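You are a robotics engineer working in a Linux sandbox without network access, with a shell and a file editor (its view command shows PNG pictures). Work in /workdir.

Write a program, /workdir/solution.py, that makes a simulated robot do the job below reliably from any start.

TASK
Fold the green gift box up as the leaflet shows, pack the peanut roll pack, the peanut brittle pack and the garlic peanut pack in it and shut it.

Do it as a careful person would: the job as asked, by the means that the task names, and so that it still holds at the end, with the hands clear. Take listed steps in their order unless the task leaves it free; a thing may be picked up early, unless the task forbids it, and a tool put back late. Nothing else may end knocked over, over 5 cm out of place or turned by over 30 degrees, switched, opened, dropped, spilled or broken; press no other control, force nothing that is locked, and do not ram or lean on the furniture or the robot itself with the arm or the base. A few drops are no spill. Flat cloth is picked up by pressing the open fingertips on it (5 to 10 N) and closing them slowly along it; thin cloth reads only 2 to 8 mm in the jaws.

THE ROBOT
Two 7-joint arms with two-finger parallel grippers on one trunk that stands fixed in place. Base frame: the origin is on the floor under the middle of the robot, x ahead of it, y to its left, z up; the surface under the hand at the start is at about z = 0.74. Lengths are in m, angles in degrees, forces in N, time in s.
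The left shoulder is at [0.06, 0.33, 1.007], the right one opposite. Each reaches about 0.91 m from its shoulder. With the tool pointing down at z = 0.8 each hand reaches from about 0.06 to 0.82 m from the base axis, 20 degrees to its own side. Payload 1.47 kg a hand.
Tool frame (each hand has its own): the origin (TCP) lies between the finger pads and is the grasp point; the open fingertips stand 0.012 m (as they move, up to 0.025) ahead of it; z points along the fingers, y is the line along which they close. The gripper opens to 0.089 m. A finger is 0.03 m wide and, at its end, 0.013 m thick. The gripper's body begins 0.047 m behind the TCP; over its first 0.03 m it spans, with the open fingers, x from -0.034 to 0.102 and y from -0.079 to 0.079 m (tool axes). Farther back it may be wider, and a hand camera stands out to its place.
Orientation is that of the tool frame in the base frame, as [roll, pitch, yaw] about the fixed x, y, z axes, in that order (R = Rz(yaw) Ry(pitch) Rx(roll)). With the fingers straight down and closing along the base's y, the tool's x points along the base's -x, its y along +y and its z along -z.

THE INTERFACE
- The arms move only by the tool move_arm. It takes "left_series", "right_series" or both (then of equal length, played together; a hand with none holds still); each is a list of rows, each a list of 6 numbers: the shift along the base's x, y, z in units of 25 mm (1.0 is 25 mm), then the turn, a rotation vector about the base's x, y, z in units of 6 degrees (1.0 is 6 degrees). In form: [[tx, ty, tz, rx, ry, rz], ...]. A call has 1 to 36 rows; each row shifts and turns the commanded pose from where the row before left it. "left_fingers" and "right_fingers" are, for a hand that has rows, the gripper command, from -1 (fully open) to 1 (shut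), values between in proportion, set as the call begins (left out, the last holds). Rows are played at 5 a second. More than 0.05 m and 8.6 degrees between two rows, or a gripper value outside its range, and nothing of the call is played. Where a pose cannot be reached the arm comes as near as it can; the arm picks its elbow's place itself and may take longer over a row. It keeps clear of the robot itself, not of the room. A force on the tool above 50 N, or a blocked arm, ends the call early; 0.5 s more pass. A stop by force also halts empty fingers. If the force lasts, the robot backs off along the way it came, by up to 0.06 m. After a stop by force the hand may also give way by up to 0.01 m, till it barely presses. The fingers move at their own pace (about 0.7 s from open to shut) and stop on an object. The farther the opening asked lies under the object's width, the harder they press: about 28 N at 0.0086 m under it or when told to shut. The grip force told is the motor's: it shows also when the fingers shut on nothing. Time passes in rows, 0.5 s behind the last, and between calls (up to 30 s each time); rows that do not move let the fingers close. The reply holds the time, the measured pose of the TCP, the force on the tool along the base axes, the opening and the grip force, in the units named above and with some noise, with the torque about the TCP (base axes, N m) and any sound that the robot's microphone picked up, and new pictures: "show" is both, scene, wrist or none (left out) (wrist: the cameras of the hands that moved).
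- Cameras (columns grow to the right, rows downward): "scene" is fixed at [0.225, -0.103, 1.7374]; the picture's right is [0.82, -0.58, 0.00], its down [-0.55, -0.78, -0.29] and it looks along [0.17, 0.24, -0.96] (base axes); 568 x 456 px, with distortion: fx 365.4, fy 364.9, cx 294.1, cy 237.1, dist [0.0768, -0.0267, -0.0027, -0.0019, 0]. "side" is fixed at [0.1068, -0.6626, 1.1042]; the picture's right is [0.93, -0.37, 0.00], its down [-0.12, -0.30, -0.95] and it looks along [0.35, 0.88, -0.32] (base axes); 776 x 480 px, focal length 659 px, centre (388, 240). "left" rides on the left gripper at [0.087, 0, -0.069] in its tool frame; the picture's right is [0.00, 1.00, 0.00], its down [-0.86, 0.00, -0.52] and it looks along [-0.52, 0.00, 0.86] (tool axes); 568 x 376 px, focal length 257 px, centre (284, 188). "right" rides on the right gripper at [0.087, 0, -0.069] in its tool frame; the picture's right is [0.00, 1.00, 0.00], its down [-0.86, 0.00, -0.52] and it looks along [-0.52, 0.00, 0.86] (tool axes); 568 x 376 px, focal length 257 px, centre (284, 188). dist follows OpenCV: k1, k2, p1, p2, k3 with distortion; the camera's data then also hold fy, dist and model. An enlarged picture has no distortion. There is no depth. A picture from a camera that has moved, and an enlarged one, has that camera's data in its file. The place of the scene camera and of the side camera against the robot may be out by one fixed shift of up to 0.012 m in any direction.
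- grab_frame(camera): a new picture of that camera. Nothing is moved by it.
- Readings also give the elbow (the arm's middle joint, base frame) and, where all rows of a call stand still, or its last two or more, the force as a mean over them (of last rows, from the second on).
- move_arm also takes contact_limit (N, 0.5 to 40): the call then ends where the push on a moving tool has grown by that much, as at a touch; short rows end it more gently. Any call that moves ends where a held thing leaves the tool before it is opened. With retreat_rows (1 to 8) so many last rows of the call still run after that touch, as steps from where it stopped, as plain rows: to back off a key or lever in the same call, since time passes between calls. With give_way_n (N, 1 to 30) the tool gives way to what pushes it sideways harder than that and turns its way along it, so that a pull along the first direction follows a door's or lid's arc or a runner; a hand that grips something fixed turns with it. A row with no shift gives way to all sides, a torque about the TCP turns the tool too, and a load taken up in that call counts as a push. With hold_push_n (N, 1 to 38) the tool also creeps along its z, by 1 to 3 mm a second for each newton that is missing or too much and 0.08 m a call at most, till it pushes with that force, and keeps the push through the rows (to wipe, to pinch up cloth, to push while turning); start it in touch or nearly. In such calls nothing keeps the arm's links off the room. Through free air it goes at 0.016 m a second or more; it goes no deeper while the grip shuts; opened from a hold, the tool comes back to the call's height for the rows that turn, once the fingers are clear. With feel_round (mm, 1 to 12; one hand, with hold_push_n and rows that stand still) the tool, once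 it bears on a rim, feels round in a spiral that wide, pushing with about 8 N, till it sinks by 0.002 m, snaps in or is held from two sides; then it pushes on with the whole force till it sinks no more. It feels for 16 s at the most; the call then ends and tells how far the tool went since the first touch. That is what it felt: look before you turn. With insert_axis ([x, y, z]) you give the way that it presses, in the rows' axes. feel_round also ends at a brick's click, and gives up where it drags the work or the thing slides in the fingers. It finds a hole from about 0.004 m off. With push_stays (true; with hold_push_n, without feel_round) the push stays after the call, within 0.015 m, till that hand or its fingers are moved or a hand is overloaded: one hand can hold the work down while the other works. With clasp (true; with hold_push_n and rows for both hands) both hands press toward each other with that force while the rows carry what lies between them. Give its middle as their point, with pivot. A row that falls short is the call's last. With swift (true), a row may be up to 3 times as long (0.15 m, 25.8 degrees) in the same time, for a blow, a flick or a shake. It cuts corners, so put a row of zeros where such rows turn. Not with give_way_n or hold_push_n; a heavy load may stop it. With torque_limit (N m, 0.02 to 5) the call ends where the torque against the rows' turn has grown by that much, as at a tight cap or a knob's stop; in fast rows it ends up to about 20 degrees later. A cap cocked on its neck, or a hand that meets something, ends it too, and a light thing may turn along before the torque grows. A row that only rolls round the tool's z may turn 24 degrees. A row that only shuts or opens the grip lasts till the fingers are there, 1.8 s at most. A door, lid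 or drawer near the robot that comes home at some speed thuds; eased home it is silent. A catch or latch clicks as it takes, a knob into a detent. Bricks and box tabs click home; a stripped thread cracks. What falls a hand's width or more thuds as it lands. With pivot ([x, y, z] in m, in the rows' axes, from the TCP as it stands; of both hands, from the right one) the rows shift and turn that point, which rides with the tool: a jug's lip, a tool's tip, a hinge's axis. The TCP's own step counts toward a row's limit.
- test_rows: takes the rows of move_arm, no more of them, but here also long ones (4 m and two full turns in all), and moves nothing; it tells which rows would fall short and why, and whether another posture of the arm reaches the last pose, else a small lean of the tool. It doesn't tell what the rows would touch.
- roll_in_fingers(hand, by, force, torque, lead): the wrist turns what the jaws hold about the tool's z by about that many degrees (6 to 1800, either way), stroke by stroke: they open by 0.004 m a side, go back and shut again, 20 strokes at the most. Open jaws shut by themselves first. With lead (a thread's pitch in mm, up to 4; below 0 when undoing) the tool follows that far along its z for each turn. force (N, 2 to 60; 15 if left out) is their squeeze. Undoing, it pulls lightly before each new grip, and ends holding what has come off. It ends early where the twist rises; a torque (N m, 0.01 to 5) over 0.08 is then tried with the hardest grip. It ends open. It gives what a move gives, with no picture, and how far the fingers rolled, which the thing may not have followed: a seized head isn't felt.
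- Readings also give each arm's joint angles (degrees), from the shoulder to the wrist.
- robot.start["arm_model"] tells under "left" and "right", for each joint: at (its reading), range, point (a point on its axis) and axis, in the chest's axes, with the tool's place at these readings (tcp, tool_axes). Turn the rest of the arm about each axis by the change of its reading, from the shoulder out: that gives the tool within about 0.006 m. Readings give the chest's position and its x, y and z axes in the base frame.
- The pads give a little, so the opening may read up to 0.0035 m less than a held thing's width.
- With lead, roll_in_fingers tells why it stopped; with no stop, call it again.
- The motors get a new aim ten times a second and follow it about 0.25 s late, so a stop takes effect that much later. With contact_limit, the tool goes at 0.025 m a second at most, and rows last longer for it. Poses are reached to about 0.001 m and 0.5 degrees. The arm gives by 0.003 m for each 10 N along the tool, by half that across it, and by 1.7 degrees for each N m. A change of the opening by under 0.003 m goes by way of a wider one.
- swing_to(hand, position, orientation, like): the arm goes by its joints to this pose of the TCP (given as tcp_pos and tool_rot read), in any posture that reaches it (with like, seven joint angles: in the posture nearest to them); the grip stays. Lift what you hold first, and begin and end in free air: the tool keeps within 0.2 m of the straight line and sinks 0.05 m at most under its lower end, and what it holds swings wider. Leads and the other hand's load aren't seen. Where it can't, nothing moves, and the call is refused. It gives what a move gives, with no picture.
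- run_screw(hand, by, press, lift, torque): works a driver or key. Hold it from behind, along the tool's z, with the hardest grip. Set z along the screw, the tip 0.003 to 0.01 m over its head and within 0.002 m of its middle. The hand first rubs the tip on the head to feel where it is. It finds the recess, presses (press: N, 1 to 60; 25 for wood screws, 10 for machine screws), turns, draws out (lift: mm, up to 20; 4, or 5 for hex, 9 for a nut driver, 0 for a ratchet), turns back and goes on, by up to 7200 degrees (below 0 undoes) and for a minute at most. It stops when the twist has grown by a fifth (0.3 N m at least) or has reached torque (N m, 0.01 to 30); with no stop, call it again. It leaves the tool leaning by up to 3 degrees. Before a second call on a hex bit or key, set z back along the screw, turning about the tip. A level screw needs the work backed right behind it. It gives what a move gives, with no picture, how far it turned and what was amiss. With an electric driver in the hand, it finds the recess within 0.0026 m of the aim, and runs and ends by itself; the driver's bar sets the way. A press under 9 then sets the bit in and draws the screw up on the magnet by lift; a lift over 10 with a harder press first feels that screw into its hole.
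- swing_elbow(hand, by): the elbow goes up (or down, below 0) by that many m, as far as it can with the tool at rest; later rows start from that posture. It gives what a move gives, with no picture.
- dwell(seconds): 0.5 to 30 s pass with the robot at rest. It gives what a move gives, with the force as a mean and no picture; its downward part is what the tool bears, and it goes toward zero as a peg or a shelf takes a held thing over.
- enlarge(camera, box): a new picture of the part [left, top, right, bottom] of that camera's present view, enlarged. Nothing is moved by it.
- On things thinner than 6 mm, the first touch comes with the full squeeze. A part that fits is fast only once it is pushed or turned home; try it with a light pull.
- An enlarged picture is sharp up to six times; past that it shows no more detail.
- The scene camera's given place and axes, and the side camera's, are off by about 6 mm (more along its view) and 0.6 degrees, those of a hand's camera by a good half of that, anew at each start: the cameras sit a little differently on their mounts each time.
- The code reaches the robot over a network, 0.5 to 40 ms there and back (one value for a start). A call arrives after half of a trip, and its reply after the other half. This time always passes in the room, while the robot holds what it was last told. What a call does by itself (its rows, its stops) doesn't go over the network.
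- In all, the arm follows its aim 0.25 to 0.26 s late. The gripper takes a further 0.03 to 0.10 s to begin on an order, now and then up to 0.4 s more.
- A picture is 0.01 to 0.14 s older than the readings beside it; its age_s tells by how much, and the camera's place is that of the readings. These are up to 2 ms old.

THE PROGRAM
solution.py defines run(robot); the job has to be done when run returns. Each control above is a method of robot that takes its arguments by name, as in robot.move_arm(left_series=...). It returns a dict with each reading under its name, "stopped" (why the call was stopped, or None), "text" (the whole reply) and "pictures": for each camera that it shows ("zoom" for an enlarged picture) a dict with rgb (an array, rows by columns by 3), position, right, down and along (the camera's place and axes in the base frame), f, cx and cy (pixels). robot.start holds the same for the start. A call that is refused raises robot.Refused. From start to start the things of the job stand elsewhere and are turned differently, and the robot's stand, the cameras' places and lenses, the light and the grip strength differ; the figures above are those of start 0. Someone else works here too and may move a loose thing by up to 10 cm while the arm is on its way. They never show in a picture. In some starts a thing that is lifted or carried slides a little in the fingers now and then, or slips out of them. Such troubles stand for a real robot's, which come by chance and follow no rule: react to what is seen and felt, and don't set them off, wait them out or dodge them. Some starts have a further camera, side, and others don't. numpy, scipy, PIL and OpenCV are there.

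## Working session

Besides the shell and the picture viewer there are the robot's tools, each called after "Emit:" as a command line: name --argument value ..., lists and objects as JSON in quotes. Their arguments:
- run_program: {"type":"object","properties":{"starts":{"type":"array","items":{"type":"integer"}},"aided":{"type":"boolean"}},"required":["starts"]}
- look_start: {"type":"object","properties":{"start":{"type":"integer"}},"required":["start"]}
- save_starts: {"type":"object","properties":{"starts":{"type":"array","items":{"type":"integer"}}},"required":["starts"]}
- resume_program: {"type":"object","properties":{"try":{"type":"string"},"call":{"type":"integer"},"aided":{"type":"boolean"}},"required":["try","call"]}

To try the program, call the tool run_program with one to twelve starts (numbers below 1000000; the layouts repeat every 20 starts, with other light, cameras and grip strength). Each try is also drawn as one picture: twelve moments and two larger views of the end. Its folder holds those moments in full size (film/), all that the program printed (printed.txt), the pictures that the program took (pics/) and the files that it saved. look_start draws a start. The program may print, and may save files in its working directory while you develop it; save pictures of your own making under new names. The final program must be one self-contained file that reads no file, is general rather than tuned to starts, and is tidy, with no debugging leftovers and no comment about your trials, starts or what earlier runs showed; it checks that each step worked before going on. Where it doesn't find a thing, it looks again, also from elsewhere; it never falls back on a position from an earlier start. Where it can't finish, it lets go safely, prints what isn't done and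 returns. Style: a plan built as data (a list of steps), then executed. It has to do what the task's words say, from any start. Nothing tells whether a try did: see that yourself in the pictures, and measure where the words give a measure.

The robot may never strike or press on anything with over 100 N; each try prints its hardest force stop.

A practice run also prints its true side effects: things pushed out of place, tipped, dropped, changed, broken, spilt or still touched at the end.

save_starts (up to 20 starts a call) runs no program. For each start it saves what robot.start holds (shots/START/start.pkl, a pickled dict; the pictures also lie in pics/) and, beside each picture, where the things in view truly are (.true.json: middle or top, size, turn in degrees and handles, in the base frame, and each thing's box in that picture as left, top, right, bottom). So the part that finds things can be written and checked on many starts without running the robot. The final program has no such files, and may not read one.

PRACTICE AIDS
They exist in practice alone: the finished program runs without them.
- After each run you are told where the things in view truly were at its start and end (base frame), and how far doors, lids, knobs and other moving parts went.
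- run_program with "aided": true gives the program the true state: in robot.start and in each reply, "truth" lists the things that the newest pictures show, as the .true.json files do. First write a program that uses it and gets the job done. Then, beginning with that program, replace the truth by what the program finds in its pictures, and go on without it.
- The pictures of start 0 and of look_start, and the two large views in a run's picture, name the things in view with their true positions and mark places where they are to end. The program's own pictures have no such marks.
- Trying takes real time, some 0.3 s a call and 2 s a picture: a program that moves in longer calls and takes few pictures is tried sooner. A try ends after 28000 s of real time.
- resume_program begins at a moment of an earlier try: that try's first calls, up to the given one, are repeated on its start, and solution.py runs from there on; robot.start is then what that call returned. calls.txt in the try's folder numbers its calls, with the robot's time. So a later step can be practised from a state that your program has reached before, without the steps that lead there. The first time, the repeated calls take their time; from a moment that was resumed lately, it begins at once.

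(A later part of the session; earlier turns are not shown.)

Emit:
run_program --starts '[0,1,3,4,6,7,9,10,11,13,15,16]' --aided true

```text
start 0: the program crashed; ended at 59 s after 37 calls; force stops 0; side effects: none; picture: runs/058_start0/film.png
truly, at the start (base frame, m): green gift box middle [0.473, 0.224, 0.741], turned 19.0 degrees; peanut roll pack middle [0.395, -0.055, 0.754], turned -162.0 degrees; green gift box inside top [0.472, 0.228, 0.742], turned 19.0 degrees; peanut brittle pack middle [0.417, -0.134, 0.754], turned -165.0 degrees; garlic peanut pack middle [0.439, -0.213, 0.754], turned -168.0 degrees; green gift box front wall middle [0.5, 0.147, 0.741], turned to 0.0 degrees (shut 90.0, open 0.0); green gift box back wall middle [0.446, 0.301, 0.741], turned to -0.0 degrees (shut 90.0, open 0.0); green gift box right outer wall middle [0.588, 0.265, 0.741], turned to -0.0 degrees (shut 90.0, open 0.0); green gift box right front ear middle [0.608, 0.186, 0.741], turned to -0.0 degrees (shut 90.0, open 0.0); green gift box left outer wall middle [0.358, 0.184, 0.741], turned to -0.0 degrees (shut 90.0, open 0.0); green gift box left front ear middle [0.392, 0.11, 0.741], turned to -0.0 degrees (shut 90.0, open 0.0); green gift box right wall top middle [0.617, 0.275, 0.741], turned to 0.0 degrees (shut 90.0, open 0.0); green gift box right back ear middle [0.554, 0.338, 0.741], turned to 0.0 degrees (shut 90.0, open 0.0); green gift box left back ear middle [0.338, 0.262, 0.741], turned to 0.0 degrees (shut 90.0, open 0.0); snack tray middle [0.417, -0.134, 0.746], turned -164.0 degrees; green gift box left wall top middle [0.329, 0.173, 0.741], turned to 0.0 degrees (shut 90.0, open 0.0)
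truly, at the end (base frame, m): green gift box middle [0.473, 0.224, 0.741], turned 19.0 degrees; peanut roll pack middle [0.395, -0.055, 0.754], turned -162.0 degrees; green gift box inside top [0.472, 0.228, 0.742], turned 19.0 degrees; peanut brittle pack middle [0.417, -0.134, 0.754], turned -165.0 degrees; garlic peanut pack middle [0.439, -0.213, 0.754], turned -168.0 degrees; snack tray middle [0.417, -0.134, 0.746], turned -164.0 degrees; green gift box tuck flap middle [0.393, 0.451, 0.741], turned to -0.0 degrees (shut 90.0, open 0.0); green gift box right lid wing middle [0.519, 0.414, 0.741], turned to 0.0 degrees (shut 90.0, open 0.0); green gift box lid middle [0.419, 0.378, 0.741], turned to -0.0 degrees (shut 90.0, open 0.0); green gift box right back ear middle [0.554, 0.338, 0.741], turned to 0.0 degrees (shut 90.0, open 0.0); green gift box left lid wing middle [0.318, 0.344, 0.741], turned to 0.0 degrees (shut 90.0, open 0.0); green gift box back wall middle [0.446, 0.301, 0.741], turned to -0.0 degrees (shut 90.0, open 0.0); large pastry sheet middle [0.744, -0.12, 0.756]; green gift box left back ear middle [0.338, 0.262, 0.741], turned to 0.0 degrees (shut 90.0, open 0.0); green gift box right outer wall middle [0.588, 0.265, 0.741], turned to -0.0 degrees (shut 90.0, open 0.0); green gift box right wall top middle [0.617, 0.275, 0.741], turned to 0.0 degrees (shut 90.0, open 0.0)
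truly, parts that move: green gift box front wall turns from 90 (shut) to 0 (open) degrees: 0 at the start, 0 to 0 on the way, 0 at the end; green gift box back wall turns from 90 (shut) to 0 (open) degrees: -0 at the start, -0 to -0 on the way, -0 at the end; green gift box right outer wall turns from 90 (shut) to 0 (open) degrees: -0 at the start, -0 to -0 on the way, -0 at the end; green gift box right front ear turns from 90 (shut) to 0 (open) degrees: -0 at the start, -0 to -0 on the way, -0 at the end; green gift box left outer wall turns from 90 (shut) to 0 (open) degrees: -0 at the start, -0 to -0 on the way, -0 at the end; green gift box left front ear turns from 90 (shut) to 0 (open) degrees: -0 at the start, -0 to -0 on the way, -0 at the end; green gift box right wall top turns from 90 (shut) to 0 (open) degrees: 0 at the start, 0 to 0 on the way, 0 at the end; green gift box right back ear turns from 90 (shut) to 0 (open) degrees: 0 at the start, 0 to 0 on the way, 0 at the end
survey q1.00 [472. 225.  20.] (array([-1.3,  0.5]), np.float64(0.5))
carry [460. 150. -40.]
Traceback (most recent call last):
  File "solution.py", line 1633, in look_test
    for n in SEATS: job.search_for(n)
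                    ~~~~~~~~~~~~~~^^^
  File "solution.py", line 1419, in search_for
    raise Halt(f'the {name} pack is nowhere to be seen')
<run_path>.Halt: the brittle pack is nowhere to be seen

start 1: the program ran to its end; ended at 36 s after 22 calls; force stops 0; side effects: none; picture: runs/058_start1/film.png
truly, at the start (base frame, m): green gift box middle [0.328, 0.211, 0.741], turned -109.0 degrees; peanut roll pack middle [0.349, -0.26, 0.754], turned -21.0 degrees; green gift box inside top [0.332, 0.21, 0.742], turned -109.0 degrees; peanut brittle pack middle [0.381, -0.184, 0.754], turned -24.0 degrees; garlic peanut pack middle [0.414, -0.109, 0.754], turned -27.0 degrees; snack tray middle [0.381, -0.184, 0.746], turned -23.0 degrees; green gift box back wall middle [0.405, 0.185, 0.741], turned to -0.0 degrees (shut 90.0, open 0.0); green gift box lid middle [0.482, 0.159, 0.741], turned to -0.0 degrees (shut 90.0, open 0.0); green gift box right lid wing middle [0.449, 0.058, 0.741], turned to 0.0 degrees (shut 90.0, open 0.0); green gift box right back ear middle [0.367, 0.077, 0.741], turned to 0.0 degrees (shut 90.0, open 0.0); green gift box tuck flap middle [0.555, 0.133, 0.741], turned to -0.0 degrees (shut 90.0, open 0.0); green gift box left lid wing middle [0.518, 0.259, 0.741], turned to 0.0 degrees (shut 90.0, open 0.0); green gift box left back ear middle [0.441, 0.293, 0.741], turned to 0.0 degrees (shut 90.0, open 0.0); green gift box right outer wall middle [0.288, 0.096, 0.741], turned to -0.0 degrees (shut 90.0, open 0.0); green gift box right wall top middle [0.278, 0.067, 0.741], turned to 0.0 degrees (shut 90.0, open 0.0); green gift box left outer wall middle [0.367, 0.327, 0.741], turned to -0.0 degrees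 (shut 90.0, open 0.0)
truly, at the end (base frame, m): green gift box middle [0.328, 0.211, 0.741], turned -109.0 degrees; peanut roll pack middle [0.349, -0.26, 0.754], turned -21.0 degrees; green gift box inside top [0.332, 0.21, 0.742], turned -109.0 degrees; peanut brittle pack middle [0.381, -0.184, 0.754], turned -24.0 degrees; garlic peanut pack middle [0.414, -0.109, 0.754], turned -27.0 degrees; snack tray middle [0.381, -0.184, 0.746], turned -23.0 degrees; green gift box left inner wall middle [0.387, 0.385, 0.741], turned to 0.0 degrees (shut 90.0, open 0.0); green gift box left front ear middle [0.289, 0.345, 0.741], turned to -0.0 degrees (shut 90.0, open 0.0); green gift box left wall top middle [0.377, 0.356, 0.741], turned to 0.0 degrees (shut 90.0, open 0.0); green gift box left outer wall middle [0.367, 0.327, 0.741], turned to -0.0 degrees (shut 90.0, open 0.0); green gift box left back ear middle [0.441, 0.293, 0.741], turned to 0.0 degrees (shut 90.0, open 0.0); large pastry sheet middle [0.694, -0.17, 0.756]; green gift box front wall middle [0.251, 0.238, 0.741], turned to 0.0 degrees (shut 90.0, open 0.0); green gift box right lid wing middle [0.449, 0.058, 0.741], turned to 0.0 degrees (shut 90.0, open 0.0); green gift box right inner wall middle [0.268, 0.038, 0.741], turned to 0.0 degrees (shut 90.0, open 0.0); green gift box right back ear middle [0.367, 0.077, 0.741], turned to 0.0 degrees (shut 90.0, open 0.0)
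truly, parts that move: green gift box back wall turns from 90 (shut) to 0 (open) degrees: -0 at the start, -0 to -0 on the way, -0 at the end; green gift box lid turns from 90 (shut) to 0 (open) degrees: -0 at the start, -0 to -0 on the way, -0 at the end; green gift box right lid wing turns from 90 (shut) to 0 (open) degrees: 0 at the start, 0 to 0 on the way, 0 at the end; green gift box right back ear turns from 90 (shut) to 0 (open) degrees: 0 at the start, 0 to 0 on the way, 0 at the end; green gift box tuck flap turns from 90 (shut) to 0 (open) degrees: -0 at the start, -0 to -0 on the way, -0 at the end; green gift box left lid wing turns from 90 (shut) to 0 (open) degrees: 0 at the start, 0 to 0 on the way, 0 at the end; green gift box left back ear turns from 90 (shut) to 0 (open) degrees: 0 at the start, 0 to 0 on the way, 0 at the end; green gift box right outer wall turns from 90 (shut) to 0 (open) degrees: -0 at the start, -0 to -0 on the way, -0 at the end
survey q1.00 [ 329.  212. -109.] (array([0.6, 1.2]), np.float64(0.1))
carry [440. 110. -35.]
real 56

start 3: the program ran to its end; ended at 35 s after 22 calls; force stops 0; side effects: none; picture: runs/058_start3/film.png
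truly, at the start (base frame, m): green gift box middle [0.397, 0.196, 0.741], turned -76.0 degrees; peanut roll pack middle [0.473, -0.286, 0.754], turned 52.0 degrees; green gift box inside top [0.401, 0.197, 0.742], turned -76.0 degrees; peanut brittle pack middle [0.411, -0.233, 0.754], turned 49.0 degrees; garlic peanut pack middle [0.348, -0.179, 0.754], turned 46.0 degrees; snack tray middle [0.411, -0.233, 0.746], turned 50.0 degrees; green gift box right outer wall middle [0.428, 0.078, 0.741], turned to -0.0 degrees (shut 90.0, open 0.0); green gift box back wall middle [0.477, 0.216, 0.741], turned to -0.0 degrees (shut 90.0, open 0.0); green gift box right back ear middle [0.504, 0.105, 0.741], turned to 0.0 degrees (shut 90.0, open 0.0); green gift box right wall top middle [0.435, 0.048, 0.741], turned to 0.0 degrees (shut 90.0, open 0.0); green gift box front wall middle [0.318, 0.175, 0.741], turned to 0.0 degrees (shut 90.0, open 0.0); green gift box right front ear middle [0.348, 0.065, 0.741], turned to -0.0 degrees (shut 90.0, open 0.0); green gift box right inner wall middle [0.443, 0.018, 0.741], turned to 0.0 degrees (shut 90.0, open 0.0); green gift box lid middle [0.555, 0.236, 0.741], turned to -0.0 degrees (shut 90.0, open 0.0); green gift box right lid wing middle [0.583, 0.134, 0.741], turned to 0.0 degrees (shut 90.0, open 0.0); green gift box left back ear middle [0.447, 0.326, 0.741], turned to 0.0 degrees (shut 90.0, open 0.0)
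truly, at the end (base frame, m): green gift box middle [0.397, 0.196, 0.741], turned -76.0 degrees; peanut roll pack middle [0.473, -0.286, 0.754], turned 52.0 degrees; green gift box inside top [0.401, 0.197, 0.742], turned -76.0 degrees; peanut brittle pack middle [0.411, -0.233, 0.754], turned 49.0 degrees; garlic peanut pack middle [0.348, -0.179, 0.754], turned 46.0 degrees; snack tray middle [0.411, -0.233, 0.746], turned 50.0 degrees; green gift box left inner wall middle [0.352, 0.373, 0.741], turned to 0.0 degrees (shut 90.0, open 0.0); green gift box left wall top middle [0.359, 0.344, 0.741], turned to 0.0 degrees (shut 90.0, open 0.0); green gift box left outer wall middle [0.367, 0.314, 0.741], turned to -0.0 degrees (shut 90.0, open 0.0); green gift box left back ear middle [0.447, 0.326, 0.741], turned to 0.0 degrees (shut 90.0, open 0.0); green gift box left front ear middle [0.291, 0.287, 0.741], turned to -0.0 degrees (shut 90.0, open 0.0); green gift box left lid wing middle [0.53, 0.339, 0.741], turned to 0.0 degrees (shut 90.0, open 0.0); green gift box right inner wall middle [0.443, 0.018, 0.741], turned to 0.0 degrees (shut 90.0, open 0.0); large pastry sheet middle [0.694, -0.27, 0.756]; green gift box right wall top middle [0.435, 0.048, 0.741], turned to 0.0 degrees (shut 90.0, open 0.0); green gift box back wall middle [0.477, 0.216, 0.741], turned to -0.0 degrees (shut 90.0, open 0.0)
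truly, parts that move: green gift box right outer wall turns from 90 (shut) to 0 (open) degrees: -0 at the start, -0 to -0 on the way, -0 at the end; green gift box back wall turns from 90 (shut) to 0 (open) degrees: -0 at the start, -0 to -0 on the way, -0 at the end; green gift box right back ear turns from 90 (shut) to 0 (open) degrees: 0 at the start, 0 to 0 on the way, 0 at the end; green gift box right wall top turns from 90 (shut) to 0 (open) degrees: 0 at the start, 0 to 0 on the way, 0 at the end; green gift box front wall turns from 90 (shut) to 0 (open) degrees: 0 at the start, 0 to 0 on the way, 0 at the end; green gift box right front ear turns from 90 (shut) to 0 (open) degrees: -0 at the start, -0 to -0 on the way, -0 at the end; green gift box right inner wall turns from 90 (shut) to 0 (open) degrees: 0 at the start, 0 to 0 on the way, 0 at the end; green gift box lid turns from 90 (shut) to 0 (open) degrees: -0 at the start, -0 to -0 on the way, -0 at the end
survey q1.00 [399. 196. -76.] (array([2.2, 0. ]), np.float64(0.3))
carry [440.  60. -40.]
real 53

start 4: the program ran to its end; ended at 34 s after 22 calls; force stops 0; side effects: none; picture: runs/058_start4/film.png
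truly, at the start (base frame, m): green gift box middle [0.463, 0.094, 0.741], turned -110.0 degrees; peanut roll pack middle [0.532, -0.246, 0.754], turned 95.0 degrees; green gift box inside top [0.467, 0.092, 0.742], turned -110.0 degrees; peanut brittle pack middle [0.45, -0.25, 0.754], turned 92.0 degrees; garlic peanut pack middle [0.368, -0.255, 0.754], turned 89.0 degrees; green gift box front wall middle [0.386, 0.122, 0.741], turned to 0.0 degrees (shut 90.0, open 0.0); green gift box back wall middle [0.54, 0.065, 0.741], turned to -0.0 degrees (shut 90.0, open 0.0); green gift box right outer wall middle [0.421, -0.021, 0.741], turned to -0.0 degrees (shut 90.0, open 0.0); green gift box left outer wall middle [0.505, 0.208, 0.741], turned to -0.0 degrees (shut 90.0, open 0.0); green gift box right front ear middle [0.348, 0.014, 0.741], turned to -0.0 degrees (shut 90.0, open 0.0); green gift box left front ear middle [0.426, 0.228, 0.741], turned to -0.0 degrees (shut 90.0, open 0.0); green gift box right back ear middle [0.499, -0.041, 0.741], turned to 0.0 degrees (shut 90.0, open 0.0); green gift box left back ear middle [0.577, 0.173, 0.741], turned to 0.0 degrees (shut 90.0, open 0.0); green gift box right wall top middle [0.41, -0.05, 0.741], turned to 0.0 degrees (shut 90.0, open 0.0); green gift box left wall top middle [0.515, 0.237, 0.741], turned to 0.0 degrees (shut 90.0, open 0.0); green gift box lid middle [0.616, 0.038, 0.741], turned to -0.0 degrees (shut 90.0, open 0.0)
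truly, at the end (base frame, m): green gift box middle [0.463, 0.094, 0.741], turned -110.0 degrees; peanut roll pack middle [0.532, -0.246, 0.754], turned 95.0 degrees; green gift box inside top [0.467, 0.092, 0.742], turned -110.0 degrees; peanut brittle pack middle [0.45, -0.25, 0.754], turned 92.0 degrees; garlic peanut pack middle [0.368, -0.255, 0.754], turned 89.0 degrees; snack tray middle [0.45, -0.25, 0.746], turned 93.0 degrees; green gift box right inner wall middle [0.4, -0.079, 0.741], turned to 0.0 degrees (shut 90.0, open 0.0); green gift box left inner wall middle [0.526, 0.266, 0.741], turned to 0.0 degrees (shut 90.0, open 0.0); green gift box left front ear middle [0.426, 0.228, 0.741], turned to -0.0 degrees (shut 90.0, open 0.0); green gift box left wall top middle [0.515, 0.237, 0.741], turned to 0.0 degrees (shut 90.0, open 0.0); green gift box right wall top middle [0.41, -0.05, 0.741], turned to 0.0 degrees (shut 90.0, open 0.0); green gift box left outer wall middle [0.505, 0.208, 0.741], turned to -0.0 degrees (shut 90.0, open 0.0); green gift box right back ear middle [0.499, -0.041, 0.741], turned to 0.0 degrees (shut 90.0, open 0.0); green gift box right outer wall middle [0.421, -0.021, 0.741], turned to -0.0 degrees (shut 90.0, open 0.0); green gift box right lid wing middle [0.581, -0.063, 0.741], turned to 0.0 degrees (shut 90.0, open 0.0); green gift box right front ear middle [0.348, 0.014, 0.741], turned to -0.0 degrees (shut 90.0, open 0.0)
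truly, parts that move: green gift box front wall turns from 90 (shut) to 0 (open) degrees: 0 at the start, 0 to 0 on the way, 0 at the end; green gift box back wall turns from 90 (shut) to 0 (open) degrees: -0 at the start, -0 to -0 on the way, -0 at the end; green gift box right outer wall turns from 90 (shut) to 0 (open) degrees: -0 at the start, -0 to -0 on the way, -0 at the end; green gift box left outer wall turns from 90 (shut) to 0 (open) degrees: -0 at the start, -0 to -0 on the way, -0 at the end; green gift box right front ear turns from 90 (shut) to 0 (open) degrees: -0 at the start, -0 to -0 on the way, -0 at the end; green gift box left front ear turns from 90 (shut) to 0 (open) degrees: -0 at the start, -0 to -0 on the way, -0 at the end; green gift box right back ear turns from 90 (shut) to 0 (open) degrees: 0 at the start, 0 to 0 on the way, 0 at the end; green gift box left back ear turns from 90 (shut) to 0 (open) degrees: 0 at the start, 0 to 0 on the way, 0 at the end
survey q1.00 [ 463.   93. -110.] (array([-0.1, -1.4]), np.float64(-0.1))
carry [450.  90. -55.]
real 55

start 6: the program ran to its end; ended at 40 s after 26 calls; force stops 0; side effects: none; picture: runs/058_start6/film.png
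truly, at the start (base frame, m): green gift box middle [0.429, 0.165, 0.741], turned -49.0 degrees; peanut roll pack middle [0.375, -0.108, 0.754], turned -148.0 degrees; green gift box inside top [0.432, 0.167, 0.742], turned -49.0 degrees; peanut brittle pack middle [0.415, -0.179, 0.754], turned -151.0 degrees; garlic peanut pack middle [0.456, -0.25, 0.754], turned -154.0 degrees; green gift box back wall middle [0.491, 0.219, 0.741], turned to -0.0 degrees (shut 90.0, open 0.0); green gift box lid middle [0.552, 0.272, 0.741], turned to -0.0 degrees (shut 90.0, open 0.0); green gift box right back ear middle [0.565, 0.131, 0.741], turned to 0.0 degrees (shut 90.0, open 0.0); green gift box right outer wall middle [0.51, 0.073, 0.741], turned to -0.0 degrees (shut 90.0, open 0.0); green gift box right lid wing middle [0.623, 0.193, 0.741], turned to 0.0 degrees (shut 90.0, open 0.0); green gift box left back ear middle [0.414, 0.303, 0.741], turned to 0.0 degrees (shut 90.0, open 0.0); green gift box left lid wing middle [0.483, 0.353, 0.741], turned to 0.0 degrees (shut 90.0, open 0.0); green gift box right wall top middle [0.53, 0.05, 0.741], turned to 0.0 degrees (shut 90.0, open 0.0); green gift box front wall middle [0.368, 0.111, 0.741], turned to 0.0 degrees (shut 90.0, open 0.0); green gift box left outer wall middle [0.349, 0.256, 0.741], turned to -0.0 degrees (shut 90.0, open 0.0); snack tray middle [0.415, -0.179, 0.746], turned -150.0 degrees
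truly, at the end (base frame, m): green gift box middle [0.429, 0.165, 0.741], turned -49.0 degrees; peanut roll pack middle [0.375, -0.108, 0.754], turned -148.0 degrees; green gift box inside top [0.432, 0.167, 0.742], turned -49.0 degrees; peanut brittle pack middle [0.415, -0.179, 0.754], turned -151.0 degrees; garlic peanut pack middle [0.456, -0.25, 0.754], turned -154.0 degrees; snack tray middle [0.415, -0.179, 0.746], turned -150.0 degrees; green gift box left lid wing middle [0.483, 0.353, 0.741], turned to 0.0 degrees (shut 90.0, open 0.0); green gift box left back ear middle [0.414, 0.303, 0.741], turned to 0.0 degrees (shut 90.0, open 0.0); green gift box left inner wall middle [0.309, 0.302, 0.741], turned to 0.0 degrees (shut 90.0, open 0.0); green gift box left wall top middle [0.328, 0.279, 0.741], turned to 0.0 degrees (shut 90.0, open 0.0); green gift box left outer wall middle [0.349, 0.256, 0.741], turned to -0.0 degrees (shut 90.0, open 0.0); green gift box lid middle [0.552, 0.272, 0.741], turned to -0.0 degrees (shut 90.0, open 0.0); green gift box right front ear middle [0.444, 0.026, 0.741], turned to -0.0 degrees (shut 90.0, open 0.0); green gift box tuck flap middle [0.61, 0.323, 0.741], turned to -0.0 degrees (shut 90.0, open 0.0); green gift box back wall middle [0.491, 0.219, 0.741], turned to -0.0 degrees (shut 90.0, open 0.0); green gift box left front ear middle [0.293, 0.198, 0.741], turned to -0.0 degrees (shut 90.0, open 0.0)
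truly, parts that move: green gift box back wall turns from 90 (shut) to 0 (open) degrees: -0 at the start, -0 to -0 on the way, -0 at the end; green gift box lid turns from 90 (shut) to 0 (open) degrees: -0 at the start, -0 to -0 on the way, -0 at the end; green gift box right back ear turns from 90 (shut) to 0 (open) degrees: 0 at the start, 0 to 0 on the way, 0 at the end; green gift box right outer wall turns from 90 (shut) to 0 (open) degrees: -0 at the start, -0 to -0 on the way, -0 at the end; green gift box right lid wing turns from 90 (shut) to 0 (open) degrees: 0 at the start, 0 to 0 on the way, 0 at the end; green gift box left back ear turns from 90 (shut) to 0 (open) degrees: 0 at the start, 0 to 0 on the way, 0 at the end; green gift box left lid wing turns from 90 (shut) to 0 (open) degrees: 0 at the start, 0 to 0 on the way, 0 at the end; green gift box right wall top turns from 90 (shut) to 0 (open) degrees: 0 at the start, 0 to 0 on the way, 0 at the end
survey q0.99 [428. 165. -49.] (array([-0.6,  0.1]), np.float64(0.2))
carry [460. 110. -45.]
real 53

start 7: the program ran to its end; ended at 39 s after 23 calls; force stops 0; side effects: none; picture: runs/058_start7/film.png
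truly, at the start (base frame, m): green gift box middle [0.406, 0.18, 0.741], turned -23.0 degrees; peanut roll pack middle [0.347, -0.233, 0.754], turned -42.0 degrees; green gift box inside top [0.407, 0.183, 0.742], turned -23.0 degrees; peanut brittle pack middle [0.405, -0.175, 0.754], turned -45.0 degrees; garlic peanut pack middle [0.462, -0.116, 0.754], turned -48.0 degrees; snack tray middle [0.405, -0.175, 0.746], turned -44.0 degrees; green gift box back wall middle [0.437, 0.255, 0.741], turned to -0.0 degrees (shut 90.0, open 0.0); large pastry sheet middle [0.694, -0.17, 0.756]; green gift box front wall middle [0.374, 0.104, 0.741], turned to 0.0 degrees (shut 90.0, open 0.0); green gift box right outer wall middle [0.518, 0.133, 0.741], turned to -0.0 degrees (shut 90.0, open 0.0); green gift box right back ear middle [0.542, 0.21, 0.741], turned to 0.0 degrees (shut 90.0, open 0.0); green gift box left outer wall middle [0.293, 0.226, 0.741], turned to -0.0 degrees (shut 90.0, open 0.0); green gift box left back ear middle [0.331, 0.298, 0.741], turned to 0.0 degrees (shut 90.0, open 0.0); green gift box lid middle [0.468, 0.33, 0.741], turned to -0.0 degrees (shut 90.0, open 0.0); green gift box right wall top middle [0.547, 0.121, 0.741], turned to 0.0 degrees (shut 90.0, open 0.0); green gift box right front ear middle [0.48, 0.062, 0.741], turned to -0.0 degrees (shut 90.0, open 0.0)
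truly, at the end (base frame, m): green gift box middle [0.406, 0.18, 0.741], turned -23.0 degrees; peanut roll pack middle [0.347, -0.233, 0.754], turned -42.0 degrees; green gift box inside top [0.407, 0.183, 0.742], turned -23.0 degrees; peanut brittle pack middle [0.405, -0.175, 0.754], turned -45.0 degrees; garlic peanut pack middle [0.462, -0.116, 0.754], turned -48.0 degrees; snack tray middle [0.405, -0.175, 0.746], turned -44.0 degrees; green gift box left lid wing middle [0.371, 0.372, 0.741], turned to 0.0 degrees (shut 90.0, open 0.0); green gift box tuck flap middle [0.498, 0.402, 0.741], turned to -0.0 degrees (shut 90.0, open 0.0); green gift box lid middle [0.468, 0.33, 0.741], turned to -0.0 degrees (shut 90.0, open 0.0); green gift box left back ear middle [0.331, 0.298, 0.741], turned to 0.0 degrees (shut 90.0, open 0.0); green gift box back wall middle [0.437, 0.255, 0.741], turned to -0.0 degrees (shut 90.0, open 0.0); green gift box left outer wall middle [0.293, 0.226, 0.741], turned to -0.0 degrees (shut 90.0, open 0.0); green gift box left wall top middle [0.265, 0.238, 0.741], turned to 0.0 degrees (shut 90.0, open 0.0); green gift box right lid wing middle [0.567, 0.291, 0.741], turned to 0.0 degrees (shut 90.0, open 0.0); green gift box left inner wall middle [0.237, 0.25, 0.741], turned to 0.0 degrees (shut 90.0, open 0.0); large pastry sheet middle [0.694, -0.17, 0.756]
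truly, parts that move: green gift box back wall turns from 90 (shut) to 0 (open) degrees: -0 at the start, -0 to -0 on the way, -0 at the end; green gift box front wall turns from 90 (shut) to 0 (open) degrees: 0 at the start, 0 to 0 on the way, 0 at the end; green gift box right outer wall turns from 90 (shut) to 0 (open) degrees: -0 at the start, -0 to -0 on the way, -0 at the end; green gift box right back ear turns from 90 (shut) to 0 (open) degrees: 0 at the start, 0 to 0 on the way, 0 at the end; green gift box left outer wall turns from 90 (shut) to 0 (open) degrees: -0 at the start, -0 to -0 on the way, -0 at the end; green gift box left back ear turns from 90 (shut) to 0 (open) degrees: 0 at the start, 0 to 0 on the way, 0 at the end; green gift box lid turns from 90 (shut) to 0 (open) degrees: -0 at the start, -0 to -0 on the way, -0 at the end; green gift box right wall top turns from 90 (shut) to 0 (open) degrees: 0 at the start, 0 to 0 on the way, 0 at the end
survey q0.99 [406. 179. -23.] (array([ 0.3, -0.6]), np.float64(0.4))
carry [430. 120. -35.]
real 63

start 9: the program ran to its end; ended at 33 s after 21 calls; force stops 0; side effects: none; picture: runs/058_start9/film.png
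truly, at the start (base frame, m): green gift box middle [0.54, 0.117, 0.741], turned -52.0 degrees; peanut roll pack middle [0.665, -0.211, 0.754], turned -173.0 degrees; green gift box inside top [0.543, 0.12, 0.742], turned -52.0 degrees; peanut brittle pack middle [0.672, -0.293, 0.754], turned -176.0 degrees; garlic peanut pack middle [0.678, -0.374, 0.754], turned -179.0 degrees; green gift box front wall middle [0.476, 0.067, 0.741], turned to 0.0 degrees (shut 90.0, open 0.0); green gift box left front ear middle [0.406, 0.157, 0.741], turned to -0.0 degrees (shut 90.0, open 0.0); green gift box left outer wall middle [0.464, 0.213, 0.741], turned to -0.0 degrees (shut 90.0, open 0.0); green gift box right front ear middle [0.548, -0.022, 0.741], turned to -0.0 degrees (shut 90.0, open 0.0); green gift box left wall top middle [0.445, 0.237, 0.741], turned to 0.0 degrees (shut 90.0, open 0.0); green gift box back wall middle [0.604, 0.168, 0.741], turned to -0.0 degrees (shut 90.0, open 0.0); green gift box right outer wall middle [0.615, 0.022, 0.741], turned to -0.0 degrees (shut 90.0, open 0.0); green gift box left inner wall middle [0.426, 0.261, 0.741], turned to 0.0 degrees (shut 90.0, open 0.0); green gift box left back ear middle [0.532, 0.257, 0.741], turned to 0.0 degrees (shut 90.0, open 0.0); green gift box right wall top middle [0.635, -0.002, 0.741], turned to 0.0 degrees (shut 90.0, open 0.0); green gift box right back ear middle [0.674, 0.078, 0.741], turned to 0.0 degrees (shut 90.0, open 0.0)
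truly, at the end (base frame, m): green gift box middle [0.54, 0.117, 0.741], turned -52.0 degrees; peanut roll pack middle [0.665, -0.211, 0.754], turned -173.0 degrees; green gift box inside top [0.543, 0.12, 0.742], turned -52.0 degrees; peanut brittle pack middle [0.672, -0.293, 0.754], turned -176.0 degrees; garlic peanut pack middle [0.678, -0.374, 0.754], turned -179.0 degrees; green gift box left lid wing middle [0.602, 0.303, 0.741], turned to 0.0 degrees (shut 90.0, open 0.0); green gift box left back ear middle [0.532, 0.257, 0.741], turned to 0.0 degrees (shut 90.0, open 0.0); green gift box left inner wall middle [0.426, 0.261, 0.741], turned to 0.0 degrees (shut 90.0, open 0.0); green gift box left wall top middle [0.445, 0.237, 0.741], turned to 0.0 degrees (shut 90.0, open 0.0); green gift box left outer wall middle [0.464, 0.213, 0.741], turned to -0.0 degrees (shut 90.0, open 0.0); green gift box right front ear middle [0.548, -0.022, 0.741], turned to -0.0 degrees (shut 90.0, open 0.0); green gift box lid middle [0.667, 0.219, 0.741], turned to -0.0 degrees (shut 90.0, open 0.0); snack tray middle [0.672, -0.293, 0.746], turned -175.0 degrees; green gift box back wall middle [0.604, 0.168, 0.741], turned to -0.0 degrees (shut 90.0, open 0.0); green gift box tuck flap middle [0.728, 0.267, 0.741], turned to -0.0 degrees (shut 90.0, open 0.0); green gift box left front ear middle [0.406, 0.157, 0.741], turned to -0.0 degrees (shut 90.0, open 0.0)
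truly, parts that move: green gift box front wall turns from 90 (shut) to 0 (open) degrees: 0 at the start, 0 to 0 on the way, 0 at the end; green gift box left front ear turns from 90 (shut) to 0 (open) degrees: -0 at the start, -0 to -0 on the way, -0 at the end; green gift box left outer wall turns from 90 (shut) to 0 (open) degrees: -0 at the start, -0 to -0 on the way, -0 at the end; green gift box right front ear turns from 90 (shut) to 0 (open) degrees: -0 at the start, -0 to -0 on the way, -0 at the end; green gift box left wall top turns from 90 (shut) to 0 (open) degrees: 0 at the start, 0 to 0 on the way, 0 at the end; green gift box back wall turns from 90 (shut) to 0 (open) degrees: -0 at the start, -0 to -0 on the way, -0 at the end; green gift box right outer wall turns from 90 (shut) to 0 (open) degrees: -0 at the start, -0 to -0 on the way, -0 at the end; green gift box left inner wall turns from 90 (shut) to 0 (open) degrees: 0 at the start, 0 to 0 on the way, 0 at the end
survey q0.99 [539. 118. -52.] (array([-1. ,  0.9]), np.float64(0.4))
carry [510.  50. -50.]
real 46

start 10: the program ran to its end; ended at 35 s after 22 calls; force stops 0; side effects: none; picture: runs/058_start10/film.png
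truly, at the start (base frame, m): green gift box middle [0.4, 0.122, 0.741], turned -27.0 degrees; peanut roll pack middle [0.387, -0.169, 0.754], turned -125.0 degrees; green gift box inside top [0.402, 0.126, 0.742], turned -27.0 degrees; peanut brittle pack middle [0.452, -0.219, 0.754], turned -128.0 degrees; garlic peanut pack middle [0.517, -0.269, 0.754], turned -131.0 degrees; green gift box back wall middle [0.437, 0.196, 0.741], turned to -0.0 degrees (shut 90.0, open 0.0); snack tray middle [0.452, -0.219, 0.746], turned -127.0 degrees; green gift box lid middle [0.474, 0.268, 0.741], turned to -0.0 degrees (shut 90.0, open 0.0); green gift box right back ear middle [0.539, 0.142, 0.741], turned to 0.0 degrees (shut 90.0, open 0.0); green gift box left back ear middle [0.335, 0.246, 0.741], turned to 0.0 degrees (shut 90.0, open 0.0); green gift box right outer wall middle [0.509, 0.067, 0.741], turned to -0.0 degrees (shut 90.0, open 0.0); green gift box left outer wall middle [0.291, 0.177, 0.741], turned to -0.0 degrees (shut 90.0, open 0.0); green gift box front wall middle [0.363, 0.049, 0.741], turned to 0.0 degrees (shut 90.0, open 0.0); green gift box right lid wing middle [0.569, 0.221, 0.741], turned to 0.0 degrees (shut 90.0, open 0.0); green gift box left lid wing middle [0.38, 0.317, 0.741], turned to 0.0 degrees (shut 90.0, open 0.0); green gift box right wall top middle [0.537, 0.053, 0.741], turned to 0.0 degrees (shut 90.0, open 0.0)
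truly, at the end (base frame, m): green gift box middle [0.4, 0.122, 0.741], turned -27.0 degrees; peanut roll pack middle [0.387, -0.169, 0.754], turned -125.0 degrees; green gift box inside top [0.402, 0.126, 0.742], turned -27.0 degrees; peanut brittle pack middle [0.452, -0.219, 0.754], turned -128.0 degrees; garlic peanut pack middle [0.517, -0.269, 0.754], turned -131.0 degrees; snack tray middle [0.452, -0.219, 0.746], turned -127.0 degrees; green gift box left lid wing middle [0.38, 0.317, 0.741], turned to 0.0 degrees (shut 90.0, open 0.0); green gift box tuck flap middle [0.509, 0.337, 0.741], turned to -0.0 degrees (shut 90.0, open 0.0); green gift box left back ear middle [0.335, 0.246, 0.741], turned to 0.0 degrees (shut 90.0, open 0.0); green gift box lid middle [0.474, 0.268, 0.741], turned to -0.0 degrees (shut 90.0, open 0.0); green gift box right front ear middle [0.466, -0.001, 0.741], turned to -0.0 degrees (shut 90.0, open 0.0); green gift box back wall middle [0.437, 0.196, 0.741], turned to -0.0 degrees (shut 90.0, open 0.0); green gift box left wall top middle [0.264, 0.191, 0.741], turned to 0.0 degrees (shut 90.0, open 0.0); green gift box left inner wall middle [0.237, 0.205, 0.741], turned to 0.0 degrees (shut 90.0, open 0.0); green gift box left outer wall middle [0.291, 0.177, 0.741], turned to -0.0 degrees (shut 90.0, open 0.0); large pastry sheet middle [0.694, -0.27, 0.756]
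truly, parts that move: green gift box back wall turns from 90 (shut) to 0 (open) degrees: -0 at the start, -0 to -0 on the way, -0 at the end; green gift box lid turns from 90 (shut) to 0 (open) degrees: -0 at the start, -0 to -0 on the way, -0 at the end; green gift box right back ear turns from 90 (shut) to 0 (open) degrees: 0 at the start, 0 to 0 on the way, 0 at the end; green gift box left back ear turns from 90 (shut) to 0 (open) degrees: 0 at the start, 0 to 0 on the way, 0 at the end; green gift box right outer wall turns from 90 (shut) to 0 (open) degrees: -0 at the start, -0 to -0 on the way, -0 at the end; green gift box left outer wall turns from 90 (shut) to 0 (open) degrees: -0 at the start, -0 to -0 on the way, -0 at the end; green gift box front wall turns from 90 (shut) to 0 (open) degrees: 0 at the start, 0 to 0 on the way, 0 at the end; green gift box right lid wing turns from 90 (shut) to 0 (open) degrees: 0 at the start, 0 to 0 on the way, 0 at the end
survey q0.99 [400. 123. -27.] (array([-0.1,  0.9]), np.float64(0.1))
carry [430. 120. -40.]
real 55

start 11: the program ran to its end; ended at 38 s after 22 calls; force stops 0; side effects: none; picture: runs/058_start11/film.png
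truly, at the start (base frame, m): green gift box middle [0.377, 0.042, 0.741], turned -56.0 degrees; peanut roll pack middle [0.581, -0.271, 0.754], turned 102.0 degrees; green gift box inside top [0.38, 0.044, 0.742], turned -56.0 degrees; peanut brittle pack middle [0.5, -0.286, 0.754], turned 99.0 degrees; garlic peanut pack middle [0.42, -0.301, 0.754], turned 96.0 degrees; snack tray middle [0.5, -0.286, 0.746], turned 100.0 degrees; green gift box back wall middle [0.445, 0.088, 0.741], turned to -0.0 degrees (shut 90.0, open 0.0); green gift box lid middle [0.512, 0.132, 0.741], turned to -0.0 degrees (shut 90.0, open 0.0); green gift box right back ear middle [0.507, -0.008, 0.741], turned to 0.0 degrees (shut 90.0, open 0.0); green gift box right lid wing middle [0.572, 0.045, 0.741], turned to 0.0 degrees (shut 90.0, open 0.0); green gift box right outer wall middle [0.444, -0.059, 0.741], turned to -0.0 degrees (shut 90.0, open 0.0); green gift box left back ear middle [0.38, 0.182, 0.741], turned to 0.0 degrees (shut 90.0, open 0.0); green gift box left lid wing middle [0.454, 0.222, 0.741], turned to 0.0 degrees (shut 90.0, open 0.0); green gift box right wall top middle [0.461, -0.085, 0.741], turned to 0.0 degrees (shut 90.0, open 0.0); green gift box tuck flap middle [0.577, 0.176, 0.741], turned to -0.0 degrees (shut 90.0, open 0.0); green gift box front wall middle [0.309, -0.003, 0.741], turned to 0.0 degrees (shut 90.0, open 0.0)
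truly, at the end (base frame, m): green gift box middle [0.377, 0.042, 0.741], turned -56.0 degrees; peanut roll pack middle [0.581, -0.271, 0.754], turned 102.0 degrees; green gift box inside top [0.38, 0.044, 0.742], turned -56.0 degrees; peanut brittle pack middle [0.5, -0.286, 0.754], turned 99.0 degrees; garlic peanut pack middle [0.42, -0.301, 0.754], turned 96.0 degrees; snack tray middle [0.5, -0.286, 0.746], turned 100.0 degrees; green gift box right inner wall middle [0.478, -0.11, 0.741], turned to 0.0 degrees (shut 90.0, open 0.0); green gift box right front ear middle [0.373, -0.098, 0.741], turned to -0.0 degrees (shut 90.0, open 0.0); green gift box right wall top middle [0.461, -0.085, 0.741], turned to 0.0 degrees (shut 90.0, open 0.0); green gift box left back ear middle [0.38, 0.182, 0.741], turned to 0.0 degrees (shut 90.0, open 0.0); green gift box left lid wing middle [0.454, 0.222, 0.741], turned to 0.0 degrees (shut 90.0, open 0.0); green gift box left inner wall middle [0.275, 0.194, 0.741], turned to -0.0 degrees (shut 90.0, open 0.0); green gift box right outer wall middle [0.444, -0.059, 0.741], turned to -0.0 degrees (shut 90.0, open 0.0); green gift box left wall top middle [0.292, 0.169, 0.741], turned to -0.0 degrees (shut 90.0, open 0.0); green gift box left outer wall middle [0.309, 0.144, 0.741], turned to -0.0 degrees (shut 90.0, open 0.0); green gift box right back ear middle [0.507, -0.008, 0.741], turned to 0.0 degrees (shut 90.0, open 0.0)
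truly, parts that move: green gift box back wall turns from 90 (shut) to 0 (open) degrees: -0 at the start, -0 to -0 on the way, -0 at the end; green gift box lid turns from 90 (shut) to 0 (open) degrees: -0 at the start, -0 to -0 on the way, -0 at the end; green gift box right back ear turns from 90 (shut) to 0 (open) degrees: 0 at the start, 0 to 0 on the way, 0 at the end; green gift box right lid wing turns from 90 (shut) to 0 (open) degrees: 0 at the start, 0 to 0 on the way, 0 at the end; green gift box right outer wall turns from 90 (shut) to 0 (open) degrees: -0 at the start, -0 to -0 on the way, -0 at the end; green gift box left back ear turns from 90 (shut) to 0 (open) degrees: 0 at the start, 0 to 0 on the way, 0 at the end; green gift box left lid wing turns from 90 (shut) to 0 (open) degrees: 0 at the start, 0 to 0 on the way, 0 at the end; green gift box right wall top turns from 90 (shut) to 0 (open) degrees: 0 at the start, 0 to 0 on the way, 0 at the end
survey q0.99 [377.  44. -56.] (array([-0.1,  1.5]), np.float64(-0.4))
carry [450. 100. -50.]
real 48

start 13: the program ran to its end; ended at 35 s after 22 calls; force stops 0; side effects: none; picture: runs/058_start13/film.png
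truly, at the start (base frame, m): green gift box middle [0.382, -0.005, 0.741], turned -121.0 degrees; peanut roll pack middle [0.512, -0.275, 0.755], turned 113.0 degrees; green gift box inside top [0.385, -0.007, 0.742], turned -121.0 degrees; peanut brittle pack middle [0.435, -0.304, 0.755], turned 110.0 degrees; garlic peanut pack middle [0.358, -0.333, 0.755], turned 107.0 degrees; green gift box left outer wall middle [0.445, 0.099, 0.741], turned to 0.0 degrees (shut 90.0, open 0.0); green gift box left back ear middle [0.51, 0.051, 0.741], turned to -0.0 degrees (shut 90.0, open 0.0); green gift box left wall top middle [0.461, 0.126, 0.741], turned to 0.0 degrees (shut 90.0, open 0.0); green gift box left inner wall middle [0.477, 0.152, 0.741], turned to 0.0 degrees (shut 90.0, open 0.0); green gift box back wall middle [0.452, -0.048, 0.741], turned to 0.0 degrees (shut 90.0, open 0.0); green gift box left front ear middle [0.373, 0.135, 0.741], turned to 0.0 degrees (shut 90.0, open 0.0); green gift box left lid wing middle [0.577, 0.0, 0.741], turned to -0.0 degrees (shut 90.0, open 0.0); green gift box front wall middle [0.312, 0.038, 0.741], turned to 0.0 degrees (shut 90.0, open 0.0); green gift box lid middle [0.521, -0.09, 0.741], turned to -0.1 degrees (shut 90.0, open 0.0); green gift box right back ear middle [0.391, -0.144, 0.741], turned to -0.0 degrees (shut 90.0, open 0.0); green gift box right outer wall middle [0.318, -0.109, 0.741], turned to -0.0 degrees (shut 90.0, open 0.0)
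truly, at the end (base frame, m): green gift box middle [0.382, -0.005, 0.741], turned -121.0 degrees; peanut roll pack middle [0.512, -0.275, 0.755], turned 113.0 degrees; green gift box inside top [0.385, -0.007, 0.742], turned -121.0 degrees; peanut brittle pack middle [0.435, -0.304, 0.755], turned 110.0 degrees; garlic peanut pack middle [0.358, -0.333, 0.755], turned 107.0 degrees; green gift box right lid wing middle [0.467, -0.181, 0.741], turned to -0.1 degrees (shut 90.0, open 0.0); snack tray middle [0.435, -0.304, 0.747], turned 111.0 degrees; green gift box right back ear middle [0.391, -0.144, 0.741], turned to -0.0 degrees (shut 90.0, open 0.0); green gift box right wall top middle [0.302, -0.135, 0.741], turned to 0.0 degrees (shut 90.0, open 0.0); green gift box right inner wall middle [0.286, -0.161, 0.741], turned to 0.0 degrees (shut 90.0, open 0.0); green gift box right outer wall middle [0.318, -0.109, 0.741], turned to -0.0 degrees (shut 90.0, open 0.0); green gift box left front ear middle [0.373, 0.135, 0.741], turned to 0.0 degrees (shut 90.0, open 0.0); green gift box lid middle [0.521, -0.09, 0.741], turned to -0.1 degrees (shut 90.0, open 0.0); green gift box back wall middle [0.452, -0.048, 0.741], turned to 0.0 degrees (shut 90.0, open 0.0); green gift box left inner wall middle [0.477, 0.152, 0.741], turned to 0.0 degrees (shut 90.0, open 0.0); green gift box tuck flap middle [0.587, -0.13, 0.741], turned to 0.0 degrees (shut 90.0, open 0.0)
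truly, parts that move: green gift box left outer wall turns from 90 (shut) to 0 (open) degrees: 0 at the start, 0 to 0 on the way, 0 at the end; green gift box left back ear turns from 90 (shut) to 0 (open) degrees: -0 at the start, -0 to -0 on the way, -0 at the end; green gift box left wall top turns from 90 (shut) to 0 (open) degrees: 0 at the start, 0 to 0 on the way, 0 at the end; green gift box left inner wall turns from 90 (shut) to 0 (open) degrees: 0 at the start, 0 to 0 on the way, 0 at the end; green gift box back wall turns from 90 (shut) to 0 (open) degrees: 0 at the start, 0 to 0 on the way, 0 at the end; green gift box left front ear turns from 90 (shut) to 0 (open) degrees: 0 at the start, 0 to 0 on the way, 0 at the end; green gift box left lid wing turns from 90 (shut) to 0 (open) degrees: -0 at the start, -0 to -0 on the way, -0 at the end; green gift box front wall turns from 90 (shut) to 0 (open) degrees: 0 at the start, 0 to 0 on the way, 0 at the end
survey q1.00 [ 381.   -4. -121.] (array([-1.2,  0.9]), np.float64(-0.3))
carry [350.  20. -80.]
real 55

start 15: the program ran to its end; ended at 37 s after 22 calls; force stops 0; side effects: none; picture: runs/058_start15/film.png
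truly, at the start (base frame, m): green gift box middle [0.422, 0.135, 0.741], turned -35.0 degrees; peanut roll pack middle [0.562, -0.283, 0.754], turned 122.0 degrees; green gift box inside top [0.424, 0.138, 0.742], turned -35.0 degrees; peanut brittle pack middle [0.492, -0.325, 0.754], turned 119.0 degrees; garlic peanut pack middle [0.421, -0.366, 0.754], turned 116.0 degrees; snack tray middle [0.492, -0.325, 0.746], turned 120.0 degrees; green gift box right outer wall middle [0.522, 0.065, 0.741], turned to -0.0 degrees (shut 90.0, open 0.0); green gift box right front ear middle [0.469, 0.003, 0.741], turned to -0.0 degrees (shut 90.0, open 0.0); green gift box front wall middle [0.375, 0.068, 0.741], turned to 0.0 degrees (shut 90.0, open 0.0); green gift box right wall top middle [0.547, 0.047, 0.741], turned to 0.0 degrees (shut 90.0, open 0.0); green gift box right inner wall middle [0.572, 0.03, 0.741], turned to 0.0 degrees (shut 90.0, open 0.0); green gift box right back ear middle [0.562, 0.135, 0.741], turned to 0.0 degrees (shut 90.0, open 0.0); green gift box back wall middle [0.469, 0.202, 0.741], turned to -0.0 degrees (shut 90.0, open 0.0); green gift box left front ear middle [0.282, 0.135, 0.741], turned to -0.0 degrees (shut 90.0, open 0.0); green gift box left outer wall middle [0.322, 0.205, 0.741], turned to -0.0 degrees (shut 90.0, open 0.0); green gift box right lid wing middle [0.603, 0.208, 0.741], turned to 0.0 degrees (shut 90.0, open 0.0)
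truly, at the end (base frame, m): green gift box middle [0.422, 0.135, 0.741], turned -35.0 degrees; peanut roll pack middle [0.562, -0.283, 0.754], turned 122.0 degrees; green gift box inside top [0.424, 0.138, 0.742], turned -35.0 degrees; peanut brittle pack middle [0.492, -0.325, 0.754], turned 119.0 degrees; garlic peanut pack middle [0.421, -0.366, 0.754], turned 116.0 degrees; green gift box left lid wing middle [0.429, 0.33, 0.741], turned to 0.0 degrees (shut 90.0, open 0.0); snack tray middle [0.492, -0.325, 0.746], turned 120.0 degrees; green gift box left back ear middle [0.375, 0.266, 0.741], turned to 0.0 degrees (shut 90.0, open 0.0); green gift box tuck flap middle [0.56, 0.332, 0.741], turned to -0.0 degrees (shut 90.0, open 0.0); green gift box lid middle [0.515, 0.268, 0.741], turned to -0.0 degrees (shut 90.0, open 0.0); green gift box left inner wall middle [0.272, 0.24, 0.741], turned to -0.0 degrees (shut 90.0, open 0.0); green gift box left wall top middle [0.297, 0.223, 0.741], turned to -0.0 degrees (shut 90.0, open 0.0); green gift box right front ear middle [0.469, 0.003, 0.741], turned to -0.0 degrees (shut 90.0, open 0.0); green gift box left outer wall middle [0.322, 0.205, 0.741], turned to -0.0 degrees (shut 90.0, open 0.0); green gift box back wall middle [0.469, 0.202, 0.741], turned to -0.0 degrees (shut 90.0, open 0.0); green gift box front wall middle [0.375, 0.068, 0.741], turned to 0.0 degrees (shut 90.0, open 0.0)
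truly, parts that move: green gift box right outer wall turns from 90 (shut) to 0 (open) degrees: -0 at the start, -0 to -0 on the way, -0 at the end; green gift box right front ear turns from 90 (shut) to 0 (open) degrees: -0 at the start, -0 to -0 on the way, -0 at the end; green gift box front wall turns from 90 (shut) to 0 (open) degrees: 0 at the start, 0 to 0 on the way, 0 at the end; green gift box right wall top turns from 90 (shut) to 0 (open) degrees: 0 at the start, 0 to 0 on the way, 0 at the end; green gift box right inner wall turns from 90 (shut) to 0 (open) degrees: 0 at the start, 0 to 0 on the way, 0 at the end; green gift box right back ear turns from 90 (shut) to 0 (open) degrees: 0 at the start, 0 to 0 on the way, 0 at the end; green gift box back wall turns from 90 (shut) to 0 (open) degrees: -0 at the start, -0 to -0 on the way, -0 at the end; green gift box left front ear turns from 90 (shut) to 0 (open) degrees: -0 at the start, -0 to -0 on the way, -0 at the end
survey q1.00 [422. 134. -35.] (array([ 0.2, -0.6]), np.float64(-0.2))
carry [460. 110. -50.]
real 50

start 16: the program ran to its end; ended at 39 s after 22 calls; force stops 0; side effects: none; picture: runs/058_start16/film.png
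truly, at the start (base frame, m): green gift box middle [0.371, 0.064, 0.741], turned -79.0 degrees; peanut roll pack middle [0.399, -0.278, 0.754], turned -94.0 degrees; green gift box inside top [0.375, 0.065, 0.742], turned -79.0 degrees; peanut brittle pack middle [0.48, -0.286, 0.754], turned -97.0 degrees; garlic peanut pack middle [0.562, -0.295, 0.754], turned -100.0 degrees; green gift box back wall middle [0.451, 0.081, 0.741], turned to -0.0 degrees (shut 90.0, open 0.0); green gift box lid middle [0.531, 0.097, 0.741], turned to -0.0 degrees (shut 90.0, open 0.0); green gift box right back ear middle [0.472, -0.032, 0.741], turned to 0.0 degrees (shut 90.0, open 0.0); green gift box right lid wing middle [0.553, -0.007, 0.741], turned to 0.0 degrees (shut 90.0, open 0.0); green gift box right outer wall middle [0.395, -0.055, 0.741], turned to -0.0 degrees (shut 90.0, open 0.0); green gift box left back ear middle [0.427, 0.192, 0.741], turned to 0.0 degrees (shut 90.0, open 0.0); green gift box right wall top middle [0.401, -0.085, 0.741], turned to 0.0 degrees (shut 90.0, open 0.0); green gift box left lid wing middle [0.511, 0.201, 0.741], turned to 0.0 degrees (shut 90.0, open 0.0); green gift box tuck flap middle [0.607, 0.112, 0.741], turned to -0.0 degrees (shut 90.0, open 0.0); green gift box front wall middle [0.291, 0.048, 0.741], turned to 0.0 degrees (shut 90.0, open 0.0); green gift box left outer wall middle [0.347, 0.184, 0.741], turned to -0.0 degrees (shut 90.0, open 0.0)
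truly, at the end (base frame, m): green gift box middle [0.371, 0.064, 0.741], turned -79.0 degrees; peanut roll pack middle [0.399, -0.278, 0.754], turned -94.0 degrees; green gift box inside top [0.375, 0.065, 0.742], turned -79.0 degrees; peanut brittle pack middle [0.48, -0.286, 0.754], turned -97.0 degrees; garlic peanut pack middle [0.562, -0.295, 0.754], turned -100.0 degrees; snack tray middle [0.48, -0.286, 0.746], turned -96.0 degrees; green gift box right inner wall middle [0.407, -0.115, 0.741], turned to 0.0 degrees (shut 90.0, open 0.0); green gift box left inner wall middle [0.335, 0.244, 0.741], turned to 0.0 degrees (shut 90.0, open 0.0); green gift box right wall top middle [0.401, -0.085, 0.741], turned to 0.0 degrees (shut 90.0, open 0.0); green gift box left wall top middle [0.341, 0.214, 0.741], turned to 0.0 degrees (shut 90.0, open 0.0); green gift box right outer wall middle [0.395, -0.055, 0.741], turned to -0.0 degrees (shut 90.0, open 0.0); green gift box left outer wall middle [0.347, 0.184, 0.741], turned to -0.0 degrees (shut 90.0, open 0.0); green gift box left back ear middle [0.427, 0.192, 0.741], turned to 0.0 degrees (shut 90.0, open 0.0); green gift box right front ear middle [0.315, -0.063, 0.741], turned to -0.0 degrees (shut 90.0, open 0.0); green gift box right back ear middle [0.472, -0.032, 0.741], turned to 0.0 degrees (shut 90.0, open 0.0); green gift box left front ear middle [0.27, 0.161, 0.741], turned to -0.0 degrees (shut 90.0, open 0.0)
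truly, parts that move: green gift box back wall turns from 90 (shut) to 0 (open) degrees: -0 at the start, -0 to -0 on the way, -0 at the end; green gift box lid turns from 90 (shut) to 0 (open) degrees: -0 at the start, -0 to -0 on the way, -0 at the end; green gift box right back ear turns from 90 (shut) to 0 (open) degrees: 0 at the start, 0 to 0 on the way, 0 at the end; green gift box right lid wing turns from 90 (shut) to 0 (open) degrees: 0 at the start, 0 to 0 on the way, 0 at the end; green gift box right outer wall turns from 90 (shut) to 0 (open) degrees: -0 at the start, -0 to -0 on the way, -0 at the end; green gift box left back ear turns from 90 (shut) to 0 (open) degrees: 0 at the start, 0 to 0 on the way, 0 at the end; green gift box right wall top turns from 90 (shut) to 0 (open) degrees: 0 at the start, 0 to 0 on the way, 0 at the end; green gift box left lid wing turns from 90 (shut) to 0 (open) degrees: 0 at the start, 0 to 0 on the way, 0 at the end
survey q1.00 [370.  65. -79.] (array([-1.4,  1.1]), np.float64(0.4))
carry [440. 110. -45.]
real 57
```

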